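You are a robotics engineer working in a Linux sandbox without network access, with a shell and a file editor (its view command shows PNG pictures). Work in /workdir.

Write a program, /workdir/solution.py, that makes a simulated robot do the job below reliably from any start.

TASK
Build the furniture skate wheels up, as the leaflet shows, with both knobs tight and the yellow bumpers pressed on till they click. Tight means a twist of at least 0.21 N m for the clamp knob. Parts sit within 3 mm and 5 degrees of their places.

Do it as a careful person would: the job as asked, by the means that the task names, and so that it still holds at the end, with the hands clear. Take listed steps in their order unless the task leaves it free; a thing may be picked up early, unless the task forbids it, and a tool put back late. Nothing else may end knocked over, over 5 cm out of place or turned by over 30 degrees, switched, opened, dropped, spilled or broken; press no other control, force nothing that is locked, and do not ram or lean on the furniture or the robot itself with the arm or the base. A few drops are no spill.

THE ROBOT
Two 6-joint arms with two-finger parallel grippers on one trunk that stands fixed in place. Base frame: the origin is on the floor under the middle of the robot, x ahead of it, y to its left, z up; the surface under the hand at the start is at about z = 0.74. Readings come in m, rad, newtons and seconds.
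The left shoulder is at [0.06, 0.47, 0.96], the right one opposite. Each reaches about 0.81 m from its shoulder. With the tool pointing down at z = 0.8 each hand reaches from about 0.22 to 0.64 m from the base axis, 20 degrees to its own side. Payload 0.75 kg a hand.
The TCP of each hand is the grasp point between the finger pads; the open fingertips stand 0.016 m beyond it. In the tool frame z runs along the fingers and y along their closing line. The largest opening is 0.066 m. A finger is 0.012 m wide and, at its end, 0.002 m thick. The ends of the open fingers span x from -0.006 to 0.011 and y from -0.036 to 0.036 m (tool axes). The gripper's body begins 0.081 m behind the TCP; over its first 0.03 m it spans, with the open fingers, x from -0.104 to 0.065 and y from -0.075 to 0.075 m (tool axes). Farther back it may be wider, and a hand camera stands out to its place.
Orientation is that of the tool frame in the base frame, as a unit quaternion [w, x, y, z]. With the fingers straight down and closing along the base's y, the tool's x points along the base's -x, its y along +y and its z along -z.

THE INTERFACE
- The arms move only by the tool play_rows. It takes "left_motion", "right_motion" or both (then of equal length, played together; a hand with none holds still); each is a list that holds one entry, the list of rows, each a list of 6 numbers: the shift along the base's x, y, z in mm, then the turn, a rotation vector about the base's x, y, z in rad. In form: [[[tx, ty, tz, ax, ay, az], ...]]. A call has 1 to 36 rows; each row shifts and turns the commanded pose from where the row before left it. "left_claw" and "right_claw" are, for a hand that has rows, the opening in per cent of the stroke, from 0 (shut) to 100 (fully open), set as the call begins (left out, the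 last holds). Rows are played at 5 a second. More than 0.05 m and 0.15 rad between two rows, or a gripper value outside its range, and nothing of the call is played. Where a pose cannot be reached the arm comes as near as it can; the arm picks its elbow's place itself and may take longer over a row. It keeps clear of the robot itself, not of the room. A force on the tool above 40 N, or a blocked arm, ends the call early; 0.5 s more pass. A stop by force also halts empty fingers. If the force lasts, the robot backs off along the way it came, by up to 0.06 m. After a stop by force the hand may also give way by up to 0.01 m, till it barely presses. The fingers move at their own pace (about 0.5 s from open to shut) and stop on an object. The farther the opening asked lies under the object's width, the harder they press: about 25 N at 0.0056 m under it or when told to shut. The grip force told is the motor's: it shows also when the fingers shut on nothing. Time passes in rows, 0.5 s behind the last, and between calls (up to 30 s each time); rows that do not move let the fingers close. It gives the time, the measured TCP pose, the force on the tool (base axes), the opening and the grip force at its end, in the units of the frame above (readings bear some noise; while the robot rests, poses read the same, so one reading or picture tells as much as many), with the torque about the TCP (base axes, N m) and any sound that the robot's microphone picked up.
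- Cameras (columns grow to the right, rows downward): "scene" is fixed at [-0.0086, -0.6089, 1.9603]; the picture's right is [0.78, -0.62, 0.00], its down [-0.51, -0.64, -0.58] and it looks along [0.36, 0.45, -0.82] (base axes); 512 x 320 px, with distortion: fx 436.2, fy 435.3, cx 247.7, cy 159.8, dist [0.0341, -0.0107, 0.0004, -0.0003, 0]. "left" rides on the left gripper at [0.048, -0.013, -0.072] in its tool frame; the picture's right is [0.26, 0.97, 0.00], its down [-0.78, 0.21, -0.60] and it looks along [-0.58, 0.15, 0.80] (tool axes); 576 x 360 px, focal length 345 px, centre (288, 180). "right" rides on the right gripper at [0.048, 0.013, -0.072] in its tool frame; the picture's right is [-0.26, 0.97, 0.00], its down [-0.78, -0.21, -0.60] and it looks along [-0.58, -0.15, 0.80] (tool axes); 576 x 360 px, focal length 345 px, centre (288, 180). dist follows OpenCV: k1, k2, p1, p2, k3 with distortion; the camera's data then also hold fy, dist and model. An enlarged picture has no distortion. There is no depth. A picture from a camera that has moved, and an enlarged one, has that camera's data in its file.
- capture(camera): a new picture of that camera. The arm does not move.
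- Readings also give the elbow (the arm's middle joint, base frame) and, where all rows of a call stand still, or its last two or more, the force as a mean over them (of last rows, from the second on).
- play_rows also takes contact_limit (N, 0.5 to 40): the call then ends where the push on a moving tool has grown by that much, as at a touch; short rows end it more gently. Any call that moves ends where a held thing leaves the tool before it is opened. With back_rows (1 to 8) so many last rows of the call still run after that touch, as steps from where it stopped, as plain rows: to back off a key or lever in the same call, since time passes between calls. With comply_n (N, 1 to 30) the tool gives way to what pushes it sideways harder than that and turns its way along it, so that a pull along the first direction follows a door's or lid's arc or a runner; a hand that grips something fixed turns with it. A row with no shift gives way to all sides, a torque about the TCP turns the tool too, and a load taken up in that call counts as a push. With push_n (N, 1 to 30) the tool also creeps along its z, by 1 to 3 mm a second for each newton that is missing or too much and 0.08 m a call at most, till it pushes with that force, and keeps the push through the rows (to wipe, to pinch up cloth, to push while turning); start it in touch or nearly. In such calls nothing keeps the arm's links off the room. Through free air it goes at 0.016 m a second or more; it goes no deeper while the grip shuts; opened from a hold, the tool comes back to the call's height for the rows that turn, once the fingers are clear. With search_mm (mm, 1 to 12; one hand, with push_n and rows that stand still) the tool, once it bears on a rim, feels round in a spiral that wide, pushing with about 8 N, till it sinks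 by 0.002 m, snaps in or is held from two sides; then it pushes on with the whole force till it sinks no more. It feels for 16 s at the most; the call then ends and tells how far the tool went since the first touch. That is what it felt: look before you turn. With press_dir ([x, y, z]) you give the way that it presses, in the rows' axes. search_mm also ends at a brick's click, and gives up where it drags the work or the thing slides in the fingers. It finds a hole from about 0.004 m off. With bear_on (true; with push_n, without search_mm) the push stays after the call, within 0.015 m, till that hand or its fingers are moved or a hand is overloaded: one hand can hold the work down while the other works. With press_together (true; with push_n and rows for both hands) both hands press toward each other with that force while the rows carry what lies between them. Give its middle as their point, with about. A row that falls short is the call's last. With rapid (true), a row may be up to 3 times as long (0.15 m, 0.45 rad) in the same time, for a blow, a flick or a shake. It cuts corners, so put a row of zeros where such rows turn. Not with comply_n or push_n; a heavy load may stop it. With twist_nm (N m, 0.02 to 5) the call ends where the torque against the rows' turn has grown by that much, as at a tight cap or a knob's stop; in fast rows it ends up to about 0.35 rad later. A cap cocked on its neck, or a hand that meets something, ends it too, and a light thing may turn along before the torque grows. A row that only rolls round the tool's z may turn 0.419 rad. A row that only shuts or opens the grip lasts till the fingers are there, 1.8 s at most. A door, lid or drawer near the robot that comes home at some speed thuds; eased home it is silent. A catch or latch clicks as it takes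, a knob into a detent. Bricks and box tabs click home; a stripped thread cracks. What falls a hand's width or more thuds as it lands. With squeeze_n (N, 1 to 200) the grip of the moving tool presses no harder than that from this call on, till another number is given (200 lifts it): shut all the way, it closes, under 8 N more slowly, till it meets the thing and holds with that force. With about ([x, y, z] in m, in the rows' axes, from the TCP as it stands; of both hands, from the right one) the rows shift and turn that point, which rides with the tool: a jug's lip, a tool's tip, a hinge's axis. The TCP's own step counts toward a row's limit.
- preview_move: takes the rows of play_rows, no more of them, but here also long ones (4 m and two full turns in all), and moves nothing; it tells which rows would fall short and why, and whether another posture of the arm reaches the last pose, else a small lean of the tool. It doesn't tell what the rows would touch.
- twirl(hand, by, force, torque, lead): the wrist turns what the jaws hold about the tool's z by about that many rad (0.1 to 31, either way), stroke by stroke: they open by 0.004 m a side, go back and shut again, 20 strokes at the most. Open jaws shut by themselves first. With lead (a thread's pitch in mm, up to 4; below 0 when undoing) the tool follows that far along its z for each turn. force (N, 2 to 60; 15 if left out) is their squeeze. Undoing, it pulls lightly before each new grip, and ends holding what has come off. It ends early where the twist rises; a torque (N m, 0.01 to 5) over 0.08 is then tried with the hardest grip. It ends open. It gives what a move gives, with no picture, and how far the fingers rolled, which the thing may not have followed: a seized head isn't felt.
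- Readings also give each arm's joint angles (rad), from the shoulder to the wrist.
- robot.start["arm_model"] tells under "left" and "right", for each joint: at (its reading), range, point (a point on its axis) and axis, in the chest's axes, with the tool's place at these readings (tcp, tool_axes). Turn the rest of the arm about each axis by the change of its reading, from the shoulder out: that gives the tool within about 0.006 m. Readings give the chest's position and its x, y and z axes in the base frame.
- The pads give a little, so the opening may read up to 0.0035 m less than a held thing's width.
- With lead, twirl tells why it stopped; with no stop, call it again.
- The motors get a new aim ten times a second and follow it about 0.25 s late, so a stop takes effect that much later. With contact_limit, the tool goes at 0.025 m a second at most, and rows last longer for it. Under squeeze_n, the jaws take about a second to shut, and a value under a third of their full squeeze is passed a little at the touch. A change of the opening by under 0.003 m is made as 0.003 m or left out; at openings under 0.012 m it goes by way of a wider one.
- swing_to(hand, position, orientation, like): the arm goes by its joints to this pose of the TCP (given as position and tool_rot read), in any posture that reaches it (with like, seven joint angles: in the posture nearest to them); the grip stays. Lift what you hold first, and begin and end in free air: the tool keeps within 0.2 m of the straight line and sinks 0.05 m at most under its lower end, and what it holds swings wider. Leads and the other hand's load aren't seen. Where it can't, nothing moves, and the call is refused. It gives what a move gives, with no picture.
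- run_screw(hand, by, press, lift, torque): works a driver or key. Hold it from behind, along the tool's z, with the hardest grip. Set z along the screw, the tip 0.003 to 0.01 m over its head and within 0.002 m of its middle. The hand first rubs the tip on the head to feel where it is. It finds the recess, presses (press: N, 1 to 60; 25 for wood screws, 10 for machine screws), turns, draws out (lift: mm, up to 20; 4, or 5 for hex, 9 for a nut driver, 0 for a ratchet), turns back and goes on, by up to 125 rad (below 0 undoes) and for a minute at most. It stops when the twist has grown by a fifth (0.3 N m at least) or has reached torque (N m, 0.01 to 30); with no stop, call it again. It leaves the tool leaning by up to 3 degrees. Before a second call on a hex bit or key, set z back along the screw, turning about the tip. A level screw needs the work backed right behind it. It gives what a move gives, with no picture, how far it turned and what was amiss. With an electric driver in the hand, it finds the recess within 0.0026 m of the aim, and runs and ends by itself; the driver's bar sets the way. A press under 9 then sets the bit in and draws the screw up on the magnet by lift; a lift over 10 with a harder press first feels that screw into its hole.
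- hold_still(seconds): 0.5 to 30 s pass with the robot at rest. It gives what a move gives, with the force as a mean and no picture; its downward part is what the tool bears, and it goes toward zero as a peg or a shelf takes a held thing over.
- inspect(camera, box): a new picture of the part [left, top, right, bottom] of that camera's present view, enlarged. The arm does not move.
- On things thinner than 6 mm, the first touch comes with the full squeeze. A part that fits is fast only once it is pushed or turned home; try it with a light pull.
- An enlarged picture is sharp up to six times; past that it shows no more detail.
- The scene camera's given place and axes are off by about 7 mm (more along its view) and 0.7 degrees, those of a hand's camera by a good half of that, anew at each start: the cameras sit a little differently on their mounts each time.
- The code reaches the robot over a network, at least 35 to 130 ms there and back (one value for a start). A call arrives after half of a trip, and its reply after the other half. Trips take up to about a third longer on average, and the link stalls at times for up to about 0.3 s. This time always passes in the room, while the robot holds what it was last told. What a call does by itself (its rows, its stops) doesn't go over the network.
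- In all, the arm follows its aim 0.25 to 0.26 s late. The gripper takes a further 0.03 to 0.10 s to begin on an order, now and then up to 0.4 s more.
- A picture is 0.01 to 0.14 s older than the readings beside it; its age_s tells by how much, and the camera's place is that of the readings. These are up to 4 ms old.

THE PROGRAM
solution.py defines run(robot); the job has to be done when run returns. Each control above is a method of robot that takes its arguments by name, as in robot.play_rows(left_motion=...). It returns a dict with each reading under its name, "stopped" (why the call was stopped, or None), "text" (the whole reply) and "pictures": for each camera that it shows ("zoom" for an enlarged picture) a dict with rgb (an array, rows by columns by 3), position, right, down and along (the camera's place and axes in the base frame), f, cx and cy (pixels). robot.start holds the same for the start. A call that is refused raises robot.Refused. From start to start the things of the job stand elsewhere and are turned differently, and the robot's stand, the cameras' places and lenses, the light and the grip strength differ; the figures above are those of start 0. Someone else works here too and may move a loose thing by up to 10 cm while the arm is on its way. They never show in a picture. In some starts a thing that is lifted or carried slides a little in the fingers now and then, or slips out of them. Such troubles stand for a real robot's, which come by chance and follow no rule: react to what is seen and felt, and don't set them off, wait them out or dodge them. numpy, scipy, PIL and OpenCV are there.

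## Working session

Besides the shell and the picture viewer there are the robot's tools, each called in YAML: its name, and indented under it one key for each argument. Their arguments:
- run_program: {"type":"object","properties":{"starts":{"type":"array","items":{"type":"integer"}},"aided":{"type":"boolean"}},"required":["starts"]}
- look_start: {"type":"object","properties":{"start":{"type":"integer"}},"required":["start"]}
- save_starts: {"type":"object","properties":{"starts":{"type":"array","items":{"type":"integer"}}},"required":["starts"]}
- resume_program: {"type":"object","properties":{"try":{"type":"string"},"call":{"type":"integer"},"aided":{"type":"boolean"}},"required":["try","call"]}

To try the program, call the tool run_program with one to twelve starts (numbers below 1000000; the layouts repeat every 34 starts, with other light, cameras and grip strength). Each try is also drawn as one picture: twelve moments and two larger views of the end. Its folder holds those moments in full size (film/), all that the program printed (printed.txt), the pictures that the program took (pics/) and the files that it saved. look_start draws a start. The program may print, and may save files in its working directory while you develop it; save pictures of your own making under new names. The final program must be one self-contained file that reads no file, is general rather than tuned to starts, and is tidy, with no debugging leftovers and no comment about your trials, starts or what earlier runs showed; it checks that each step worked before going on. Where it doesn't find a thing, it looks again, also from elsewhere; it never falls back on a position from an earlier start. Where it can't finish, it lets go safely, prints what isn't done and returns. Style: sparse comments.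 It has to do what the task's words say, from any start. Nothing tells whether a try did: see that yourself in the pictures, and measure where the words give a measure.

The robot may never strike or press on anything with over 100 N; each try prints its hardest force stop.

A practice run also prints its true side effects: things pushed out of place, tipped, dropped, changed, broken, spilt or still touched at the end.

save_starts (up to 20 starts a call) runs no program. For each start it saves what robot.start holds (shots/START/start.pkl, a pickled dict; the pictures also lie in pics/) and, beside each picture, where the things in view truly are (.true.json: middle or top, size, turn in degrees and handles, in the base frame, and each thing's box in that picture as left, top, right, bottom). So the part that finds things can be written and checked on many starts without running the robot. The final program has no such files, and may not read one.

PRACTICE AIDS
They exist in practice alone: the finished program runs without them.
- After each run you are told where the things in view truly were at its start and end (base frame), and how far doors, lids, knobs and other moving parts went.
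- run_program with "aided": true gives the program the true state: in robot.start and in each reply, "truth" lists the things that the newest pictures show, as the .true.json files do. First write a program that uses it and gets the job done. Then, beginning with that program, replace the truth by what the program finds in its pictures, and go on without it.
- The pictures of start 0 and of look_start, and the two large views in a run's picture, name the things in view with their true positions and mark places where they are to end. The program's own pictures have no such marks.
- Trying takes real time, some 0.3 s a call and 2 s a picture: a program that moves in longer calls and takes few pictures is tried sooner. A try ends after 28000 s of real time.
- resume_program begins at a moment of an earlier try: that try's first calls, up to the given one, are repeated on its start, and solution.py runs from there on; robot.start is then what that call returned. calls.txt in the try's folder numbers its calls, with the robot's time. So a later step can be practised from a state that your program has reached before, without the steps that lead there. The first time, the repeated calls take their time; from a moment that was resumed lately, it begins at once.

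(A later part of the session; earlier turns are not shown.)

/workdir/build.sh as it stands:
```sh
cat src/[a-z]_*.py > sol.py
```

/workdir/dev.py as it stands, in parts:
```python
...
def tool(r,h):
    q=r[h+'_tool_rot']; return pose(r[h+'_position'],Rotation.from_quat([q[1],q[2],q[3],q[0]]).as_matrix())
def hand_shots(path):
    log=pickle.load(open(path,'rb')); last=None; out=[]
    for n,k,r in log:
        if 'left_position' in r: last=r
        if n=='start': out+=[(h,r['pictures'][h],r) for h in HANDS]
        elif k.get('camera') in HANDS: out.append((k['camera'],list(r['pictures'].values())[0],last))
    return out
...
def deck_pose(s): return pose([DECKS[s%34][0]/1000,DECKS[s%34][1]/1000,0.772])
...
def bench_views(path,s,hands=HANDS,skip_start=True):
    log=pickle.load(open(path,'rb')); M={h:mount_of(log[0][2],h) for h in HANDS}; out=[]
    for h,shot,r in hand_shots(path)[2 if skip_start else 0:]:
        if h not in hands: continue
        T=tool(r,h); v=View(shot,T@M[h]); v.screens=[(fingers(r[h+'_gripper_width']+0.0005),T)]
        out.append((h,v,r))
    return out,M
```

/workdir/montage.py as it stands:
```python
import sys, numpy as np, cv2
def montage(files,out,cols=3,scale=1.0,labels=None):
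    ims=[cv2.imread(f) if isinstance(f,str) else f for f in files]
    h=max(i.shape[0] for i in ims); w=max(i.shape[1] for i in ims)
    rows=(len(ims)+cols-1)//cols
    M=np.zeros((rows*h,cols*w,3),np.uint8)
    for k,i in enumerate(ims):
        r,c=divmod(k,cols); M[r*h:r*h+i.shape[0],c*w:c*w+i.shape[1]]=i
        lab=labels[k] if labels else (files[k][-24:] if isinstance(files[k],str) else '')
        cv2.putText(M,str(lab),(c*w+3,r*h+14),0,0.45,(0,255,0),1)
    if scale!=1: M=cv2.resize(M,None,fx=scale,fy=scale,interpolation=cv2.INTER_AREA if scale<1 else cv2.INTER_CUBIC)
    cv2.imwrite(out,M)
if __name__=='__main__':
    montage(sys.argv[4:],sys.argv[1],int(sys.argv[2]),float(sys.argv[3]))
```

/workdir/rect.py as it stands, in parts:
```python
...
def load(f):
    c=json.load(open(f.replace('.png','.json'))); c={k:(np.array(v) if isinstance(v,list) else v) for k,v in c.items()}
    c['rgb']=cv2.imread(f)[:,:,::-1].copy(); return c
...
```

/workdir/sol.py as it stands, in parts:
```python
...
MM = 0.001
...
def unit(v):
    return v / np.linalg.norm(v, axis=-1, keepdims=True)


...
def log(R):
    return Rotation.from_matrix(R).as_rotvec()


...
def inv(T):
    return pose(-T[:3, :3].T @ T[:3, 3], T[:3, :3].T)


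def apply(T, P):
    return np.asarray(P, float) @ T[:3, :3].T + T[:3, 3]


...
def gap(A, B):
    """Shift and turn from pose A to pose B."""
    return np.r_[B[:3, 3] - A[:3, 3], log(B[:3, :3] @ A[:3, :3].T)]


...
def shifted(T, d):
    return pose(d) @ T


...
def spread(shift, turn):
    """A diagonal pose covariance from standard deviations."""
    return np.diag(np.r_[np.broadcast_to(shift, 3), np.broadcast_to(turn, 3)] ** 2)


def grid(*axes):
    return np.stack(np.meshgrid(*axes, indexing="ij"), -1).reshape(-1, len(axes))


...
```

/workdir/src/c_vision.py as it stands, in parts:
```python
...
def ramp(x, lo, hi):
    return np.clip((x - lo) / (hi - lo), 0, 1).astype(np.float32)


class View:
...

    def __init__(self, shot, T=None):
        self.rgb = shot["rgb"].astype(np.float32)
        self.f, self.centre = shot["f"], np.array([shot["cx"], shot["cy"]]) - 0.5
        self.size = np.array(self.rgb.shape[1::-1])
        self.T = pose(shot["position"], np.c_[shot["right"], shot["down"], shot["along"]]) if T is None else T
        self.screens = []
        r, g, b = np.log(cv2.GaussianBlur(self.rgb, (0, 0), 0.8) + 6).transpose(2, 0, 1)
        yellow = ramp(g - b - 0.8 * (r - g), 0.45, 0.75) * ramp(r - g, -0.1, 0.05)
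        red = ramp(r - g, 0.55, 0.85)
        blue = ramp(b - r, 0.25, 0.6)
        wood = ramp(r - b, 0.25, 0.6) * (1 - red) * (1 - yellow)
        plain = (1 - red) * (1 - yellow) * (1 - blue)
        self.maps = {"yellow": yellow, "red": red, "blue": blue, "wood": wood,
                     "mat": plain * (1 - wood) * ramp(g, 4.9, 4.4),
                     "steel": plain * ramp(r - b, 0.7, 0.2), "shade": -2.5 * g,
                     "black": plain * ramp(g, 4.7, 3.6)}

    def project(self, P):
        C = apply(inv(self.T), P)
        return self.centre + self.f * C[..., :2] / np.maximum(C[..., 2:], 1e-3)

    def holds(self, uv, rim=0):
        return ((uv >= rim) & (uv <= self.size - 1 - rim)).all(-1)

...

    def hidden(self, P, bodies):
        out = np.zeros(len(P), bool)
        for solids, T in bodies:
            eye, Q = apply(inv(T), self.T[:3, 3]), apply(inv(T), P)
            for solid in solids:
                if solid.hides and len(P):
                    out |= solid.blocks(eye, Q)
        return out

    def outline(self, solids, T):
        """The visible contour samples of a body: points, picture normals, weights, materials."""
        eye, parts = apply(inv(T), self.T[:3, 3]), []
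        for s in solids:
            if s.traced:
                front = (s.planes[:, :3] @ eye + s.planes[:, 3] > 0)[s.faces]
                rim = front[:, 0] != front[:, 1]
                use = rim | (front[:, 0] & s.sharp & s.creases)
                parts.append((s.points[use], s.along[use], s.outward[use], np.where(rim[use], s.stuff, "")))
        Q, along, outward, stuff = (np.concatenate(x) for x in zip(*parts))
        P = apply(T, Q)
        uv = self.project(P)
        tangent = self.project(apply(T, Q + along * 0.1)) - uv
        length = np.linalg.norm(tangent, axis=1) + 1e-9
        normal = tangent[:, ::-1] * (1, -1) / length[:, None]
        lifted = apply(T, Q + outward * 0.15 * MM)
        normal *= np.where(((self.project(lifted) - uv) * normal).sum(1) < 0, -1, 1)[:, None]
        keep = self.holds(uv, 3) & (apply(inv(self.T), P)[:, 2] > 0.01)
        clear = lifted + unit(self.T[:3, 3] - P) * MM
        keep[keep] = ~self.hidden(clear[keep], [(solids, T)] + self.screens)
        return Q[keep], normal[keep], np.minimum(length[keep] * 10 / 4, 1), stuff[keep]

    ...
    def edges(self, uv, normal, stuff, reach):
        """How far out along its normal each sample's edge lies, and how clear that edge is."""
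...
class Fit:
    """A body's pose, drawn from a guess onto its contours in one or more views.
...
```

```bash
cd /workdir; cat > src/b_models.py <<'EOF'


# ---------------------------------------------------------------- shapes

class Solid:
    """A convex piece of one material, with sample points along its edges."""

    def __init__(self, points, stuff, step=1.5 * MM, creases=False, traced=True, where=None, warp=None):
        hull = ConvexHull(points)
        _, first, face = np.unique(hull.equations.round(5), axis=0, return_index=True, return_inverse=True)
        self.planes, self.corners = hull.equations[first], hull.points[hull.vertices]
        self.stuff, self.creases, self.traced = stuff, creases, traced
        self.middle = (self.corners.max(0) + self.corners.min(0)) / 2
        self.radius = np.linalg.norm(self.corners - self.middle, axis=1).max()
        face, samples, faces = face.ravel(), [], []
        for i, (tri, others) in enumerate(zip(hull.simplices, hull.neighbors)):
            for k, j in enumerate(others):
                if face[i] < face[j]:
                    a, b = hull.points[np.delete(tri, k)]
                    ends = np.linspace(a, b, max(1, round(np.linalg.norm(b - a) / step)) + 1)
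                    samples.append(np.stack([ends[:-1], ends[1:]], 1))
                    faces += [(face[i], face[j])] * (len(ends) - 1)
        samples, faces = np.vstack(samples), np.array(faces)
        if where:
            keep = where(samples.mean(1))
            samples, faces = samples[keep], faces[keep]
        self.normals = self.planes[faces, :3]
        self.levels = self.planes[faces, 3]
        if warp:
            samples, self.corners = warp(samples), warp(self.corners)
        self.points, self.along = samples.mean(1), samples[:, 1] - samples[:, 0]
        self.outward = unit(self.normals.sum(1))
        self.sharp = (self.normals[:, 0] * self.normals[:, 1]).sum(1) < 0.3

    def blocks(self, eye, P):
        """Which of the sight lines from eye to the points P pass through this solid."""
        d = P - eye
        rate = d @ self.planes[:, :3].T
        t = -(self.planes[:, :3] @ eye + self.planes[:, 3]) / np.where(rate == 0, 1e-12, rate)
        enter = np.maximum(np.where(rate < 0, t, -np.inf).max(1), 0)
        return enter < np.minimum(np.where(rate >= 0, t, np.inf).min(1), 1)


def box(x, y, z):
    return grid(x, y, z) * MM


def lathe(profile, at=(0, 0), sides=32):
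    """Points of an upright body of revolution from (radius, height) pairs in mm."""
    a = np.arange(sides) * 2 * np.pi / sides
    grow = 1 + (np.pi / sides) ** 2 / 3
    return np.vstack([np.c_[at[0] + r * grow * np.cos(a), at[1] + r * grow * np.sin(a), 0 * a + z]
                      for r, z in profile]) * MM


def rounded(x, y, r, z):
    return np.vstack([lathe([(r, z[0]), (r, z[1])], at, 16) for at in grid((r - x, x - r), (r - y, y - r))])


def disc(at, r, z, stuff="", sides=16):
    return Solid(lathe([(r, z - 0.1), (r, z)], at, sides), stuff)


def post(at, r, neck, tip, top, sides):
    body = lathe([(r, 0), (r, neck), (tip, top - 0.1)], at, sides)
    return [Solid(body, "shade", where=lambda P: P[:, 2] < (top - 0.3) * MM), disc(at, tip, top, "steel", sides)]


def about_axle(profile, sides=40):
    return lathe(profile, sides=sides)[:, ::-1] + (0, 0, AXLE)


def lobed(P, depth=0.107):
    swell = 1 + depth * (1 + np.cos(6 * np.arctan2(P[..., 1:2], P[..., :1])))
    return np.concatenate([P[..., :2] * swell, P[..., 2:]], -1)


def fingers(width):
    """Both fingers in the tool's frame; only their ends are traced."""
    end, root = box((-1.9, 8.1), (0, 1.8), [16]), box((-27.8, 24.2), (7.1, 33.8), [-60])
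    wedge = np.vstack([end, root]) + (0, width / 2, 0)
    return [Solid(wedge * (1, s, 1), "dark", where=lambda P: P[:, 2] > -22 * MM) for s in (-1, 1)]


# The deck's frame: origin in the middle of its top, x along its short side.
BOARD_Z, TABLE_Z = -18 * MM, -32 * MM
BOARD_HALF = np.array([153, 439]) * MM
STUDS = grid([0], (-85, 85))
CASTOR_SEATS = grid((-64, 64), (-85, 85))
HOLES = grid((-22, 22), (-20, 20))
PINS = (CASTOR_SEATS[:, None] + HOLES).reshape(-1, 2)
PEGS = grid((-87, 87), (-137, 137))
PIN_TOP, PEG_TOP, STUD_TOP = 8 * MM, 12.5 * MM, 27 * MM
PLATE, AXLE = 3 * MM, 34 * MM

JIG = [Solid(box((sx * a, sx * b), (sy * c, sy * d), (-18, -8)), "wood", traced=False)
       for sx, sy in grid((-1, 1), (-1, 1)) for a, b, c, d in ((101, 111, 121, 161), (71, 101, 151, 161))]
BOARD = [Solid(box((-153, 153), (-439, 439), (-32, -18.1)), "wood", 50 * MM, traced=False),
         Solid(box((-149, 149), (-434.5, 434.5), (-18.1, -18)), "mat", 3 * MM)]
DECK = ([Solid(rounded(99.6, 149.55, 12, (-18, 0)), "wood", 2 * MM)]
        + sum((post(at, 3, 4.9, 1.5, 8.1, 12) for at in PINS), [])
        + sum((post(at, 4.6, 10.2, 3.1, 12.5, 16) for at in PEGS), [])
        + sum((post(at, 3.85, 25.3, 3, 26.3, 16) for at in STUDS), []))
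BENCH = DECK + BOARD + JIG

# A part's frame: origin in the middle of its underside, z up, x along the axle or the bar.
CASTOR = ([Solid(about_axle([(22.5, -9), (25, -6.5), (25, 6.5), (22.5, 9)]), "red"),
           Solid(box((-30, 30), (-29, 29), (0, 3)), "", creases=True)]
          + [disc(at, 3.6, 3.05) for at in HOLES]
          + [Solid(np.vstack([box((s * 11, s * 13.5), (-22, 22), [3]), box((s * 11, s * 13.5), (-10, 10), [43])]),
                   "", traced=False) for s in (-1, 1)])
BAR = [Solid(box((-46, 46), (-16, 16), (0, 12)), "blue", creases=True), disc((0, 0), 4.7, 12.05)]
KNOB = [Solid(lathe([(13.2, 12), (13.2, 26)], sides=48), "black", warp=lobed),
        Solid(lathe([(10.5, 0), (10.5, 12)]), "yellow")]
BUMPER = [Solid(lathe([(15.5, 0), (17.5, 2), (17.5, 17), (16.6, 19.1), (14.5, 20)]), "yellow")]
EOF
python3 - <<'EOF'
s=open('/workdir/src/c_vision.py').read()
a=s.index('        r, g, b = np.log('); b=s.index('    def project(')
s=s[:a]+'''        r, g, b = np.log(cv2.GaussianBlur(self.rgb, (0, 0), 0.8) + 6).transpose(2, 0, 1)
        self.tints = np.dstack([r - g, b - g])
        r, b = r - cast[0], b - cast[1]
        green = cv2.GaussianBlur(g - (r + b) / 2, (0, 0), 1.5)
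        yellow = ramp(g - b - 0.8 * (r - g), 0.45, 0.75) * ramp(r - g, -0.1, 0.05)
        red = ramp(r - g, 0.55, 0.85)
        blue = ramp(b - r, 0.25, 0.6)
        wood = ramp(r - b, 0.25, 0.6) * (1 - red) * (1 - yellow)
        plain = (1 - red) * (1 - yellow) * (1 - blue)
        dim = plain * (1 - wood) * ramp(g, 4.9, 4.5)
        self.maps = {"yellow": yellow, "red": red, "blue": blue, "wood": wood, "mat": dim,
                     "black": dim * ramp(green, 0.065, 0.015), "dark": plain * ramp(g, 4.7, 3.6),
                     "steel": plain * ramp(r - b, 0.7, 0.2), "shade": -2.5 * g}

'''+s[b:]
s=s.replace("def __init__(self, shot, T=None):","def __init__(self, shot, T=None, cast=(0, 0)):")
a=s.index('    def hidden('); b=s.index('    def outline(')
s=s[:a]+'''    def hidden(self, P, bodies):
        out = np.zeros(len(P), bool)
        for solids, T in bodies:
            eye, Q = apply(inv(T), self.T[:3, 3]), apply(inv(T), P)
            to = np.array([s.middle for s in solids]) - eye
            near = (to ** 2).sum(1) - (unit(Q - eye) @ to.T) ** 2 < np.array([s.radius for s in solids]) ** 2
            for k in np.flatnonzero(near.any(0)):
                out[near[:, k]] |= solids[k].blocks(eye, Q[near[:, k]])
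        return out

'''+s[b:]
s=s.replace("front = (s.planes[:, :3] @ eye + s.planes[:, 3] > 0)[s.faces]","front = s.normals @ eye + s.levels > 0")
open('/workdir/src/c_vision.py','w').write(s)
EOF
sh build.sh
cat > t.py <<'EOF'
from dev import *
import time
# camera poses for all logged pictures, and the mat's tint
out=[]
for f in ['runs/008_start11/log.pkl','runs/005_start11/log.pkl']+sorted(glob.glob('runs/007*/log.pkl')):
    s=int(f.split('start')[1].split('/')[0]); V,M=bench_views(f,s,skip_start=False); D=deck_pose(s); shots=hand_shots(f)
    for (h,v,r),(_,shot,_) in zip(V,shots):
        t=time.time(); best=None
        for o in [(0,0,0),(12,0,0),(-12,0,0),(0,12,0),(0,-12,0)]:
            g=Fit([v],BENCH,shifted(D,np.array(o)*MM),spread(0.006,0.04),tool(r,h)[:3,3],reaches=(30,18,10,6,3,2))
            if best is None or g.count>best.count: best=g
        P=apply(best.T,grid(np.arange(-140,141,10),np.arange(-420,421,10),[-18])*MM); uv=v.project(P)
        ok=v.holds(uv)&~v.hidden(P,v.screens+[(DECK[:1],best.T)]); uv=uv[ok].astype(int)
        tint=np.median(v.tints[uv[:,1],uv[:,0]],0) if ok.sum()>10 else 0
        print(f[5:16],h,'%.2f %4.0f'%(best.share,best.count),gap(best.T,D)*[1000,1000,1000,57,57,57],tint,np.median(v.rgb[uv[:,1],uv[:,0],1]) if ok.sum()>10 else 0,'%.1fs'%(time.time()-t))
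        good=best.share>0.5 and best.count>60
        C=inv(best.T) if good else inv(D)
        out.append(dict(s=s,h=h,shot=shot,cam=C@v.T,tool=C@tool(r,h),good=good,tint=tint,w=r[h+'_gripper_width']))
pickle.dump(out,open('v/views.pkl','wb'))
EOF
python3 t.py 2>&1 | cut -c1-130
```

```text
008_start11 left 1.00   26 [ 14.33   9.42 -18.59   1.41   0.16   0.26] [-0.01 -0.09] 70.0 0.1s
008_start11 right 0.72  302 [ 7.37 -8.   -9.01 -0.57  0.84 -2.53] [-0.04 -0.12] 91.0 0.9s
008_start11 left 0.85  217 [ 11.68 -16.18  19.17  -4.36  -2.42   2.36] [-0.01 -0.1 ] 87.0 0.6s
008_start11 right 0.88  217 [10.37 -3.41 -2.13  0.07 -0.91 -2.24] [-0.03 -0.12] 83.0 0.6s
008_start11 left 0.81  219 [ 17.17 -15.09  23.37  -4.06  -2.26   2.26] [-0.01 -0.1 ] 83.0 0.6s
008_start11 right 0.82  189 [12.33 -0.14  0.7   0.91 -0.32 -2.26] [-0.03 -0.12] 89.0 0.7s
008_start11 left 0.82  389 [ -3.37 -17.52  11.91  -5.03  -0.12   0.99] [-0.   -0.13] 79.0 1.0s
008_start11 right 0.83  320 [ 7.32  0.49  0.85  1.4  -0.44 -1.93] [-0.03 -0.12] 87.0 0.9s
008_start11 left 0.84  274 [ -2.13 -12.11   9.36  -5.    -0.25   1.65] [-0.02 -0.09] 75.0 0.6s
008_start11 right 0.83  264 [ 6.54 -2.96 -1.72  1.26 -0.12 -2.31] [-0.03 -0.11] 82.0 0.6s
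008_start11 left 0.79  246 [-5.35 -9.06  7.97 -4.97 -0.11  0.89] [ 0.01 -0.15] 78.0 0.5s
008_start11 left 0.90  279 [ -8.57 -10.31   7.26  -4.91   0.79   0.43] [ 0.01 -0.15] 77.0 0.5s
008_start11 left 0.93  196 [-0.97 -6.68  6.58 -4.57 -0.26  2.26] [-0.02 -0.08] 80.0 0.4s
008_start11 left 0.96  223 [-2.32 -9.21  6.4  -4.74 -0.4   1.96] [-0.02 -0.1 ] 71.0 0.5s
008_start11 left 0.86  125 [-1.55 -8.58  6.79 -4.7  -0.6   1.91] [-0.03 -0.09] 89.0 0.4s
008_start11 left 0.84  142 [-2.24 -9.23  6.79 -4.79 -0.44  1.68] [-0.02 -0.09] 76.5 0.4s
008_start11 left 0.86  254 [ 3.61 -7.86 14.76 -4.8  -0.86  2.18] [ 0.   -0.13] 71.5 0.5s
008_start11 left 0.09    9 [  2.65 -12.48  -2.35   0.42   0.23   1.07] 0 0 0.3s
008_start11 left 0.80  163 [ 5.32 -3.28  9.51 -3.95 -0.06  2.86] [-0.02 -0.09] 77.0 0.4s
008_start11 left 0.94  198 [-0.8  -7.07  5.25 -4.37  0.41  2.08] [-0.02 -0.09] 72.0 0.4s
008_start11 left 0.81  250 [-4.85 -9.17  8.91 -5.11  0.3   0.74] [ 0.01 -0.15] 73.0 0.5s
008_start11 left 0.81  203 [12.43  2.9  13.26 -3.26 -1.43  3.82] [-0.01 -0.11] 76.0 0.7s
008_start11 left 0.67   32 [8.33 1.79 1.8  0.01 0.65 2.95] 0 0 0.2s
008_start11 left 0.70  264 [23.22 11.82  3.93 -1.13 -1.11  5.09] [ 0.02 -0.1 ] 74.0 1.3s
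008_start11 left 0.75  144 [21.71 13.12  4.76 -1.   -0.57  4.99] [ 0.  -0.1] 66.5 0.4s
Traceback (most recent call last):
  File "/workdir/t.py", line 6, in <module>
    s=int(f.split('start')[1].split('/')[0]); V,M=bench_views(f,s,skip_start=False); D=deck_pose(s); shots=hand_shots(f)
                                                  ~~~~~~~~~~~^^^^^^^^^^^^^^^^^^^^^^
  File "/workdir/dev.py", line 63, in bench_views
    log=pickle.load(open(path,'rb')); M={h:mount_of(log[0][2],h) for h in HANDS}; out=[]
                                           ~~~~~~~~^^^^^^^^^^^^^
  File "/workdir/dev.py", line 59, in mount_of
    v=View(start['pictures'][h]); T=tool(start,h); F=fingers(start[h+'_gripper_width'])
           ~~~~~~~~~~~~~~~~~^^^
KeyError: 'left'
```

```bash
cd /workdir; sed -i "s#'runs/008_start11/log.pkl','runs/005_start11/log.pkl'#'runs/008_start11/log.pkl'#" t.py; python3 t.py 2>&1 | cut -c1-130 | tail -n +26; python3 -c "
import pickle
l=pickle.load(open('runs/005_start11/log.pkl','rb')); print(type(l),len(l)); print([ (x[0],list(x[-1].get('pictures',{}))) if isinstance(x,tuple) else type(x) for x in l][:30])"
```

```text
007_start12 left 0.00    0 [0. 0. 0. 0. 0. 0.] 0 0 0.0s
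007_start12 right 0.83  110 [ 0.04  4.52  1.23  0.48 -1.28  0.6 ] [ 0.02 -0.08] 105.0 0.4s
007_start12 left 0.81   87 [ 19.44  23.74 -33.68   3.53  -0.73   2.5 ] [-0.01 -0.09] 111.0 0.3s
007_start12 right 0.84  231 [ 0.73  6.59  2.61  0.88 -1.02  0.83] [ 0.02 -0.09] 107.0 0.6s
007_start12 left 0.86  269 [ 14.08  14.   -16.27   3.26  -0.99   2.54] [-0.  -0.1] 97.0 0.7s
007_start12 right 0.89  358 [-1.03  6.7  -0.7   0.99 -1.35  0.75] [ 0.03 -0.1 ] 101.0 0.9s
007_start12 left 0.74   64 [-10.34  -7.02  15.38  -2.65  -1.64  -0.01] [-0.01 -0.1 ] 92.0 0.2s
007_start12 right 0.24   10 [ 1.5  -2.79 -3.58 -0.49 -0.18 -0.1 ] [ 0.   -0.07] 81.5 0.2s
007_start14 left 0.67  325 [  7.19 -13.14   6.99  -2.35  -1.72   1.97] [ 0.04 -0.14] 77.0 1.3s
007_start14 right 0.77  242 [-20.55  13.2   -2.53  -0.33   1.17   3.66] [-0.09 -0.06] 94.0 0.7s
007_start14 left 0.84  189 [25.05 -2.48  6.58 -0.99 -3.15  2.09] [ 0.04 -0.13] 74.0 0.6s
007_start14 right 0.80  167 [-25.69  17.51  13.3    1.87   0.77   3.6 ] [-0.08 -0.06] 97.0 0.5s
007_start14 left 0.83  341 [ 9.7  -9.17  5.58 -2.28 -3.17  2.27] [ 0.05 -0.14] 71.0 1.0s
007_start14 right 0.79  304 [-16.19   5.46   2.09   0.31   0.52   3.11] [-0.09 -0.06] 88.0 0.9s
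007_start14 left 0.55   91 [14.51 -4.4   9.02 -2.22 -1.14  2.04] [ 0.04 -0.12] 74.0 0.4s
007_start14 right 0.00    0 [0. 0. 0. 0. 0. 0.] 0 0 0.0s
007_start14 right 0.95   36 [-28.82   2.96  12.12   1.26  -1.79   2.62] [-0.07 -0.07] 87.0 0.2s
007_start14 right 0.76   92 [-31.32  -1.54  14.1    0.77   0.61   2.85] [-0.08 -0.06] 90.0 0.2s
007_start23 left 0.75  323 [-5.57 -1.26 -9.92  1.03  1.47 -2.18] [-0.04 -0.1 ] 89.0 0.8s
007_start23 right 0.79  214 [ 9.45 -8.38 -5.01 -3.65 -3.49  3.56] [-0.01 -0.11] 64.0 0.9s
007_start23 left 0.84   98 [-23.65  -6.64   3.1   -1.27   1.41  -2.4 ] [-0.04 -0.1 ] 97.0 0.3s
007_start23 right 0.81  256 [ -0.74  -8.07 -13.47  -3.72  -2.93   3.96] [-0.01 -0.1 ] 79.0 0.8s
007_start23 left 0.76  204 [-13.79   0.84  -6.26   0.46   0.79  -2.1 ] [-0.03 -0.11] 84.0 0.7s
007_start23 right 0.82  373 [ 7.39  3.38 -0.67 -3.01 -4.24  4.34] [ 0.01 -0.12] 63.0 1.1s
007_start29 left 0.80  310 [10.16 15.74 -7.22  1.15  0.07  2.57] [-0.04 -0.07] 69.0 1.0s
007_start29 right 0.71  285 [19.02  3.8   6.45 -0.19 -2.61 -1.26] [-0.02 -0.06] 81.0 0.9s
007_start29 left 0.90  207 [ 13.33  12.51 -11.05   1.31   0.35   2.2 ] [-0.05 -0.07] 97.0 0.5s
007_start29 right 0.74  139 [19.17 -6.87 -6.44 -1.71 -1.49 -0.91] [-0.02 -0.07] 86.0 0.4s
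007_start29 left 0.80  379 [ 8.31  7.24 -8.67  0.59 -1.55  2.27] [-0.04 -0.07] 81.0 1.1s
007_start29 right 0.79  282 [11.5   4.   -3.4  -0.59 -4.15 -0.68] [-0.02 -0.07] 76.0 1.0s
007_start29 right 0.58   66 [-8.73  4.99 12.97  1.97 -3.38  1.26] [-0.02 -0.05] 68.0 0.3s
007_start29 left 0.88   79 [ 8.63 14.16  7.71 -1.06 -0.52  1.72] [-0.05 -0.07] 77.0 0.3s
007_start29 left 0.73  135 [ 12.43   2.34 -13.45  -0.58   3.52   1.5 ] [-0.04 -0.06] 79.0 0.5s
007_start29 left 0.99  113 [ 9.13 -2.95 -0.41  0.96  0.42  2.3 ] [-0.05 -0.07] 88.0 0.2s
007_start4/ left 0.75  302 [  8.75  21.37 -12.57   2.26   0.63   2.76] [-0.03 -0.1 ] 79.0 1.1s
007_start4/ right 0.79  288 [ 8.58 -2.87 -2.69  0.43 -0.11 -2.59] [ 0.02 -0.13] 70.0 0.9s
007_start4/ left 0.96  119 [ 12.85  13.83 -20.53   1.59   0.43   2.6 ] [-0.05 -0.09] 81.0 0.2s
007_start4/ right 0.85  211 [13.23 -1.67 -0.15  0.48 -0.37 -2.44] [ 0.01 -0.13] 76.0 0.5s
007_start4/ left 0.74  251 [ 10.62  11.95 -13.17   2.01   0.78   2.86] [-0.03 -0.1 ] 84.0 0.7s
007_start4/ right 0.86  374 [ 4.23  0.05 -0.39  1.11 -0.48 -2.92] [ 0.04 -0.14] 58.0 1.1s
007_start4/ right 0.99  126 [15.79  0.53  2.03  0.04  0.   -3.58] [ 0.01 -0.14] 64.0 0.3s
007_start4/ right 0.76  119 [17.7  -4.93 -2.9   0.71  0.85 -3.26] [ 0.02 -0.13] 65.0 0.5s
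007_start4/ right 0.99  109 [16.88 -1.97 -6.71  0.35  0.89 -3.32] [ 0.02 -0.13] 63.0 0.3s
007_start6/ left 0.77  272 [ -1.08  -2.93 -10.78   1.55   0.89  -1.97] [ 0.05 -0.08] 94.0 1.4s
007_start6/ right 0.77  191 [11.7   8.38 12.94  2.22 -0.73 -2.13] [ 0.01 -0.16] 97.0 0.9s
007_start6/ left 0.88  220 [-9.89 -7.26 -9.42  0.67  1.04 -2.07] [ 0.05 -0.08] 89.0 0.8s
007_start6/ right 0.69  105 [25.5   2.22 11.07  1.16 -1.84 -2.16] [ 0.01 -0.16] 112.0 0.4s
007_start6/ left 0.71  349 [-1.49 -3.2  -9.79  0.4  -0.48 -3.07] [ 0.06 -0.08] 81.0 1.4s
007_start6/ right 0.64  248 [12.32  5.11  8.61  1.65 -1.58 -1.98] [ 0.02 -0.16] 104.0 1.1s
<class 'list'> 23
[('play_rows', []), ('play_rows', []), ('play_rows', []), ('play_rows', []), ('capture', ['right']), ('play_rows', []), ('capture', ['right']), ('play_rows', []), ('capture', ['right']), ('inspect', ['zoom']), ('play_rows', []), ('capture', ['right']), ('play_rows', []), ('capture', ['right']), ('inspect', ['zoom']), ('play_rows', []), ('capture', ['right']), ('play_rows', []), ('capture', ['right']), ('inspect', ['zoom']), ('play_rows', []), ('capture', ['left']), ('inspect', ['zoom'])]
```

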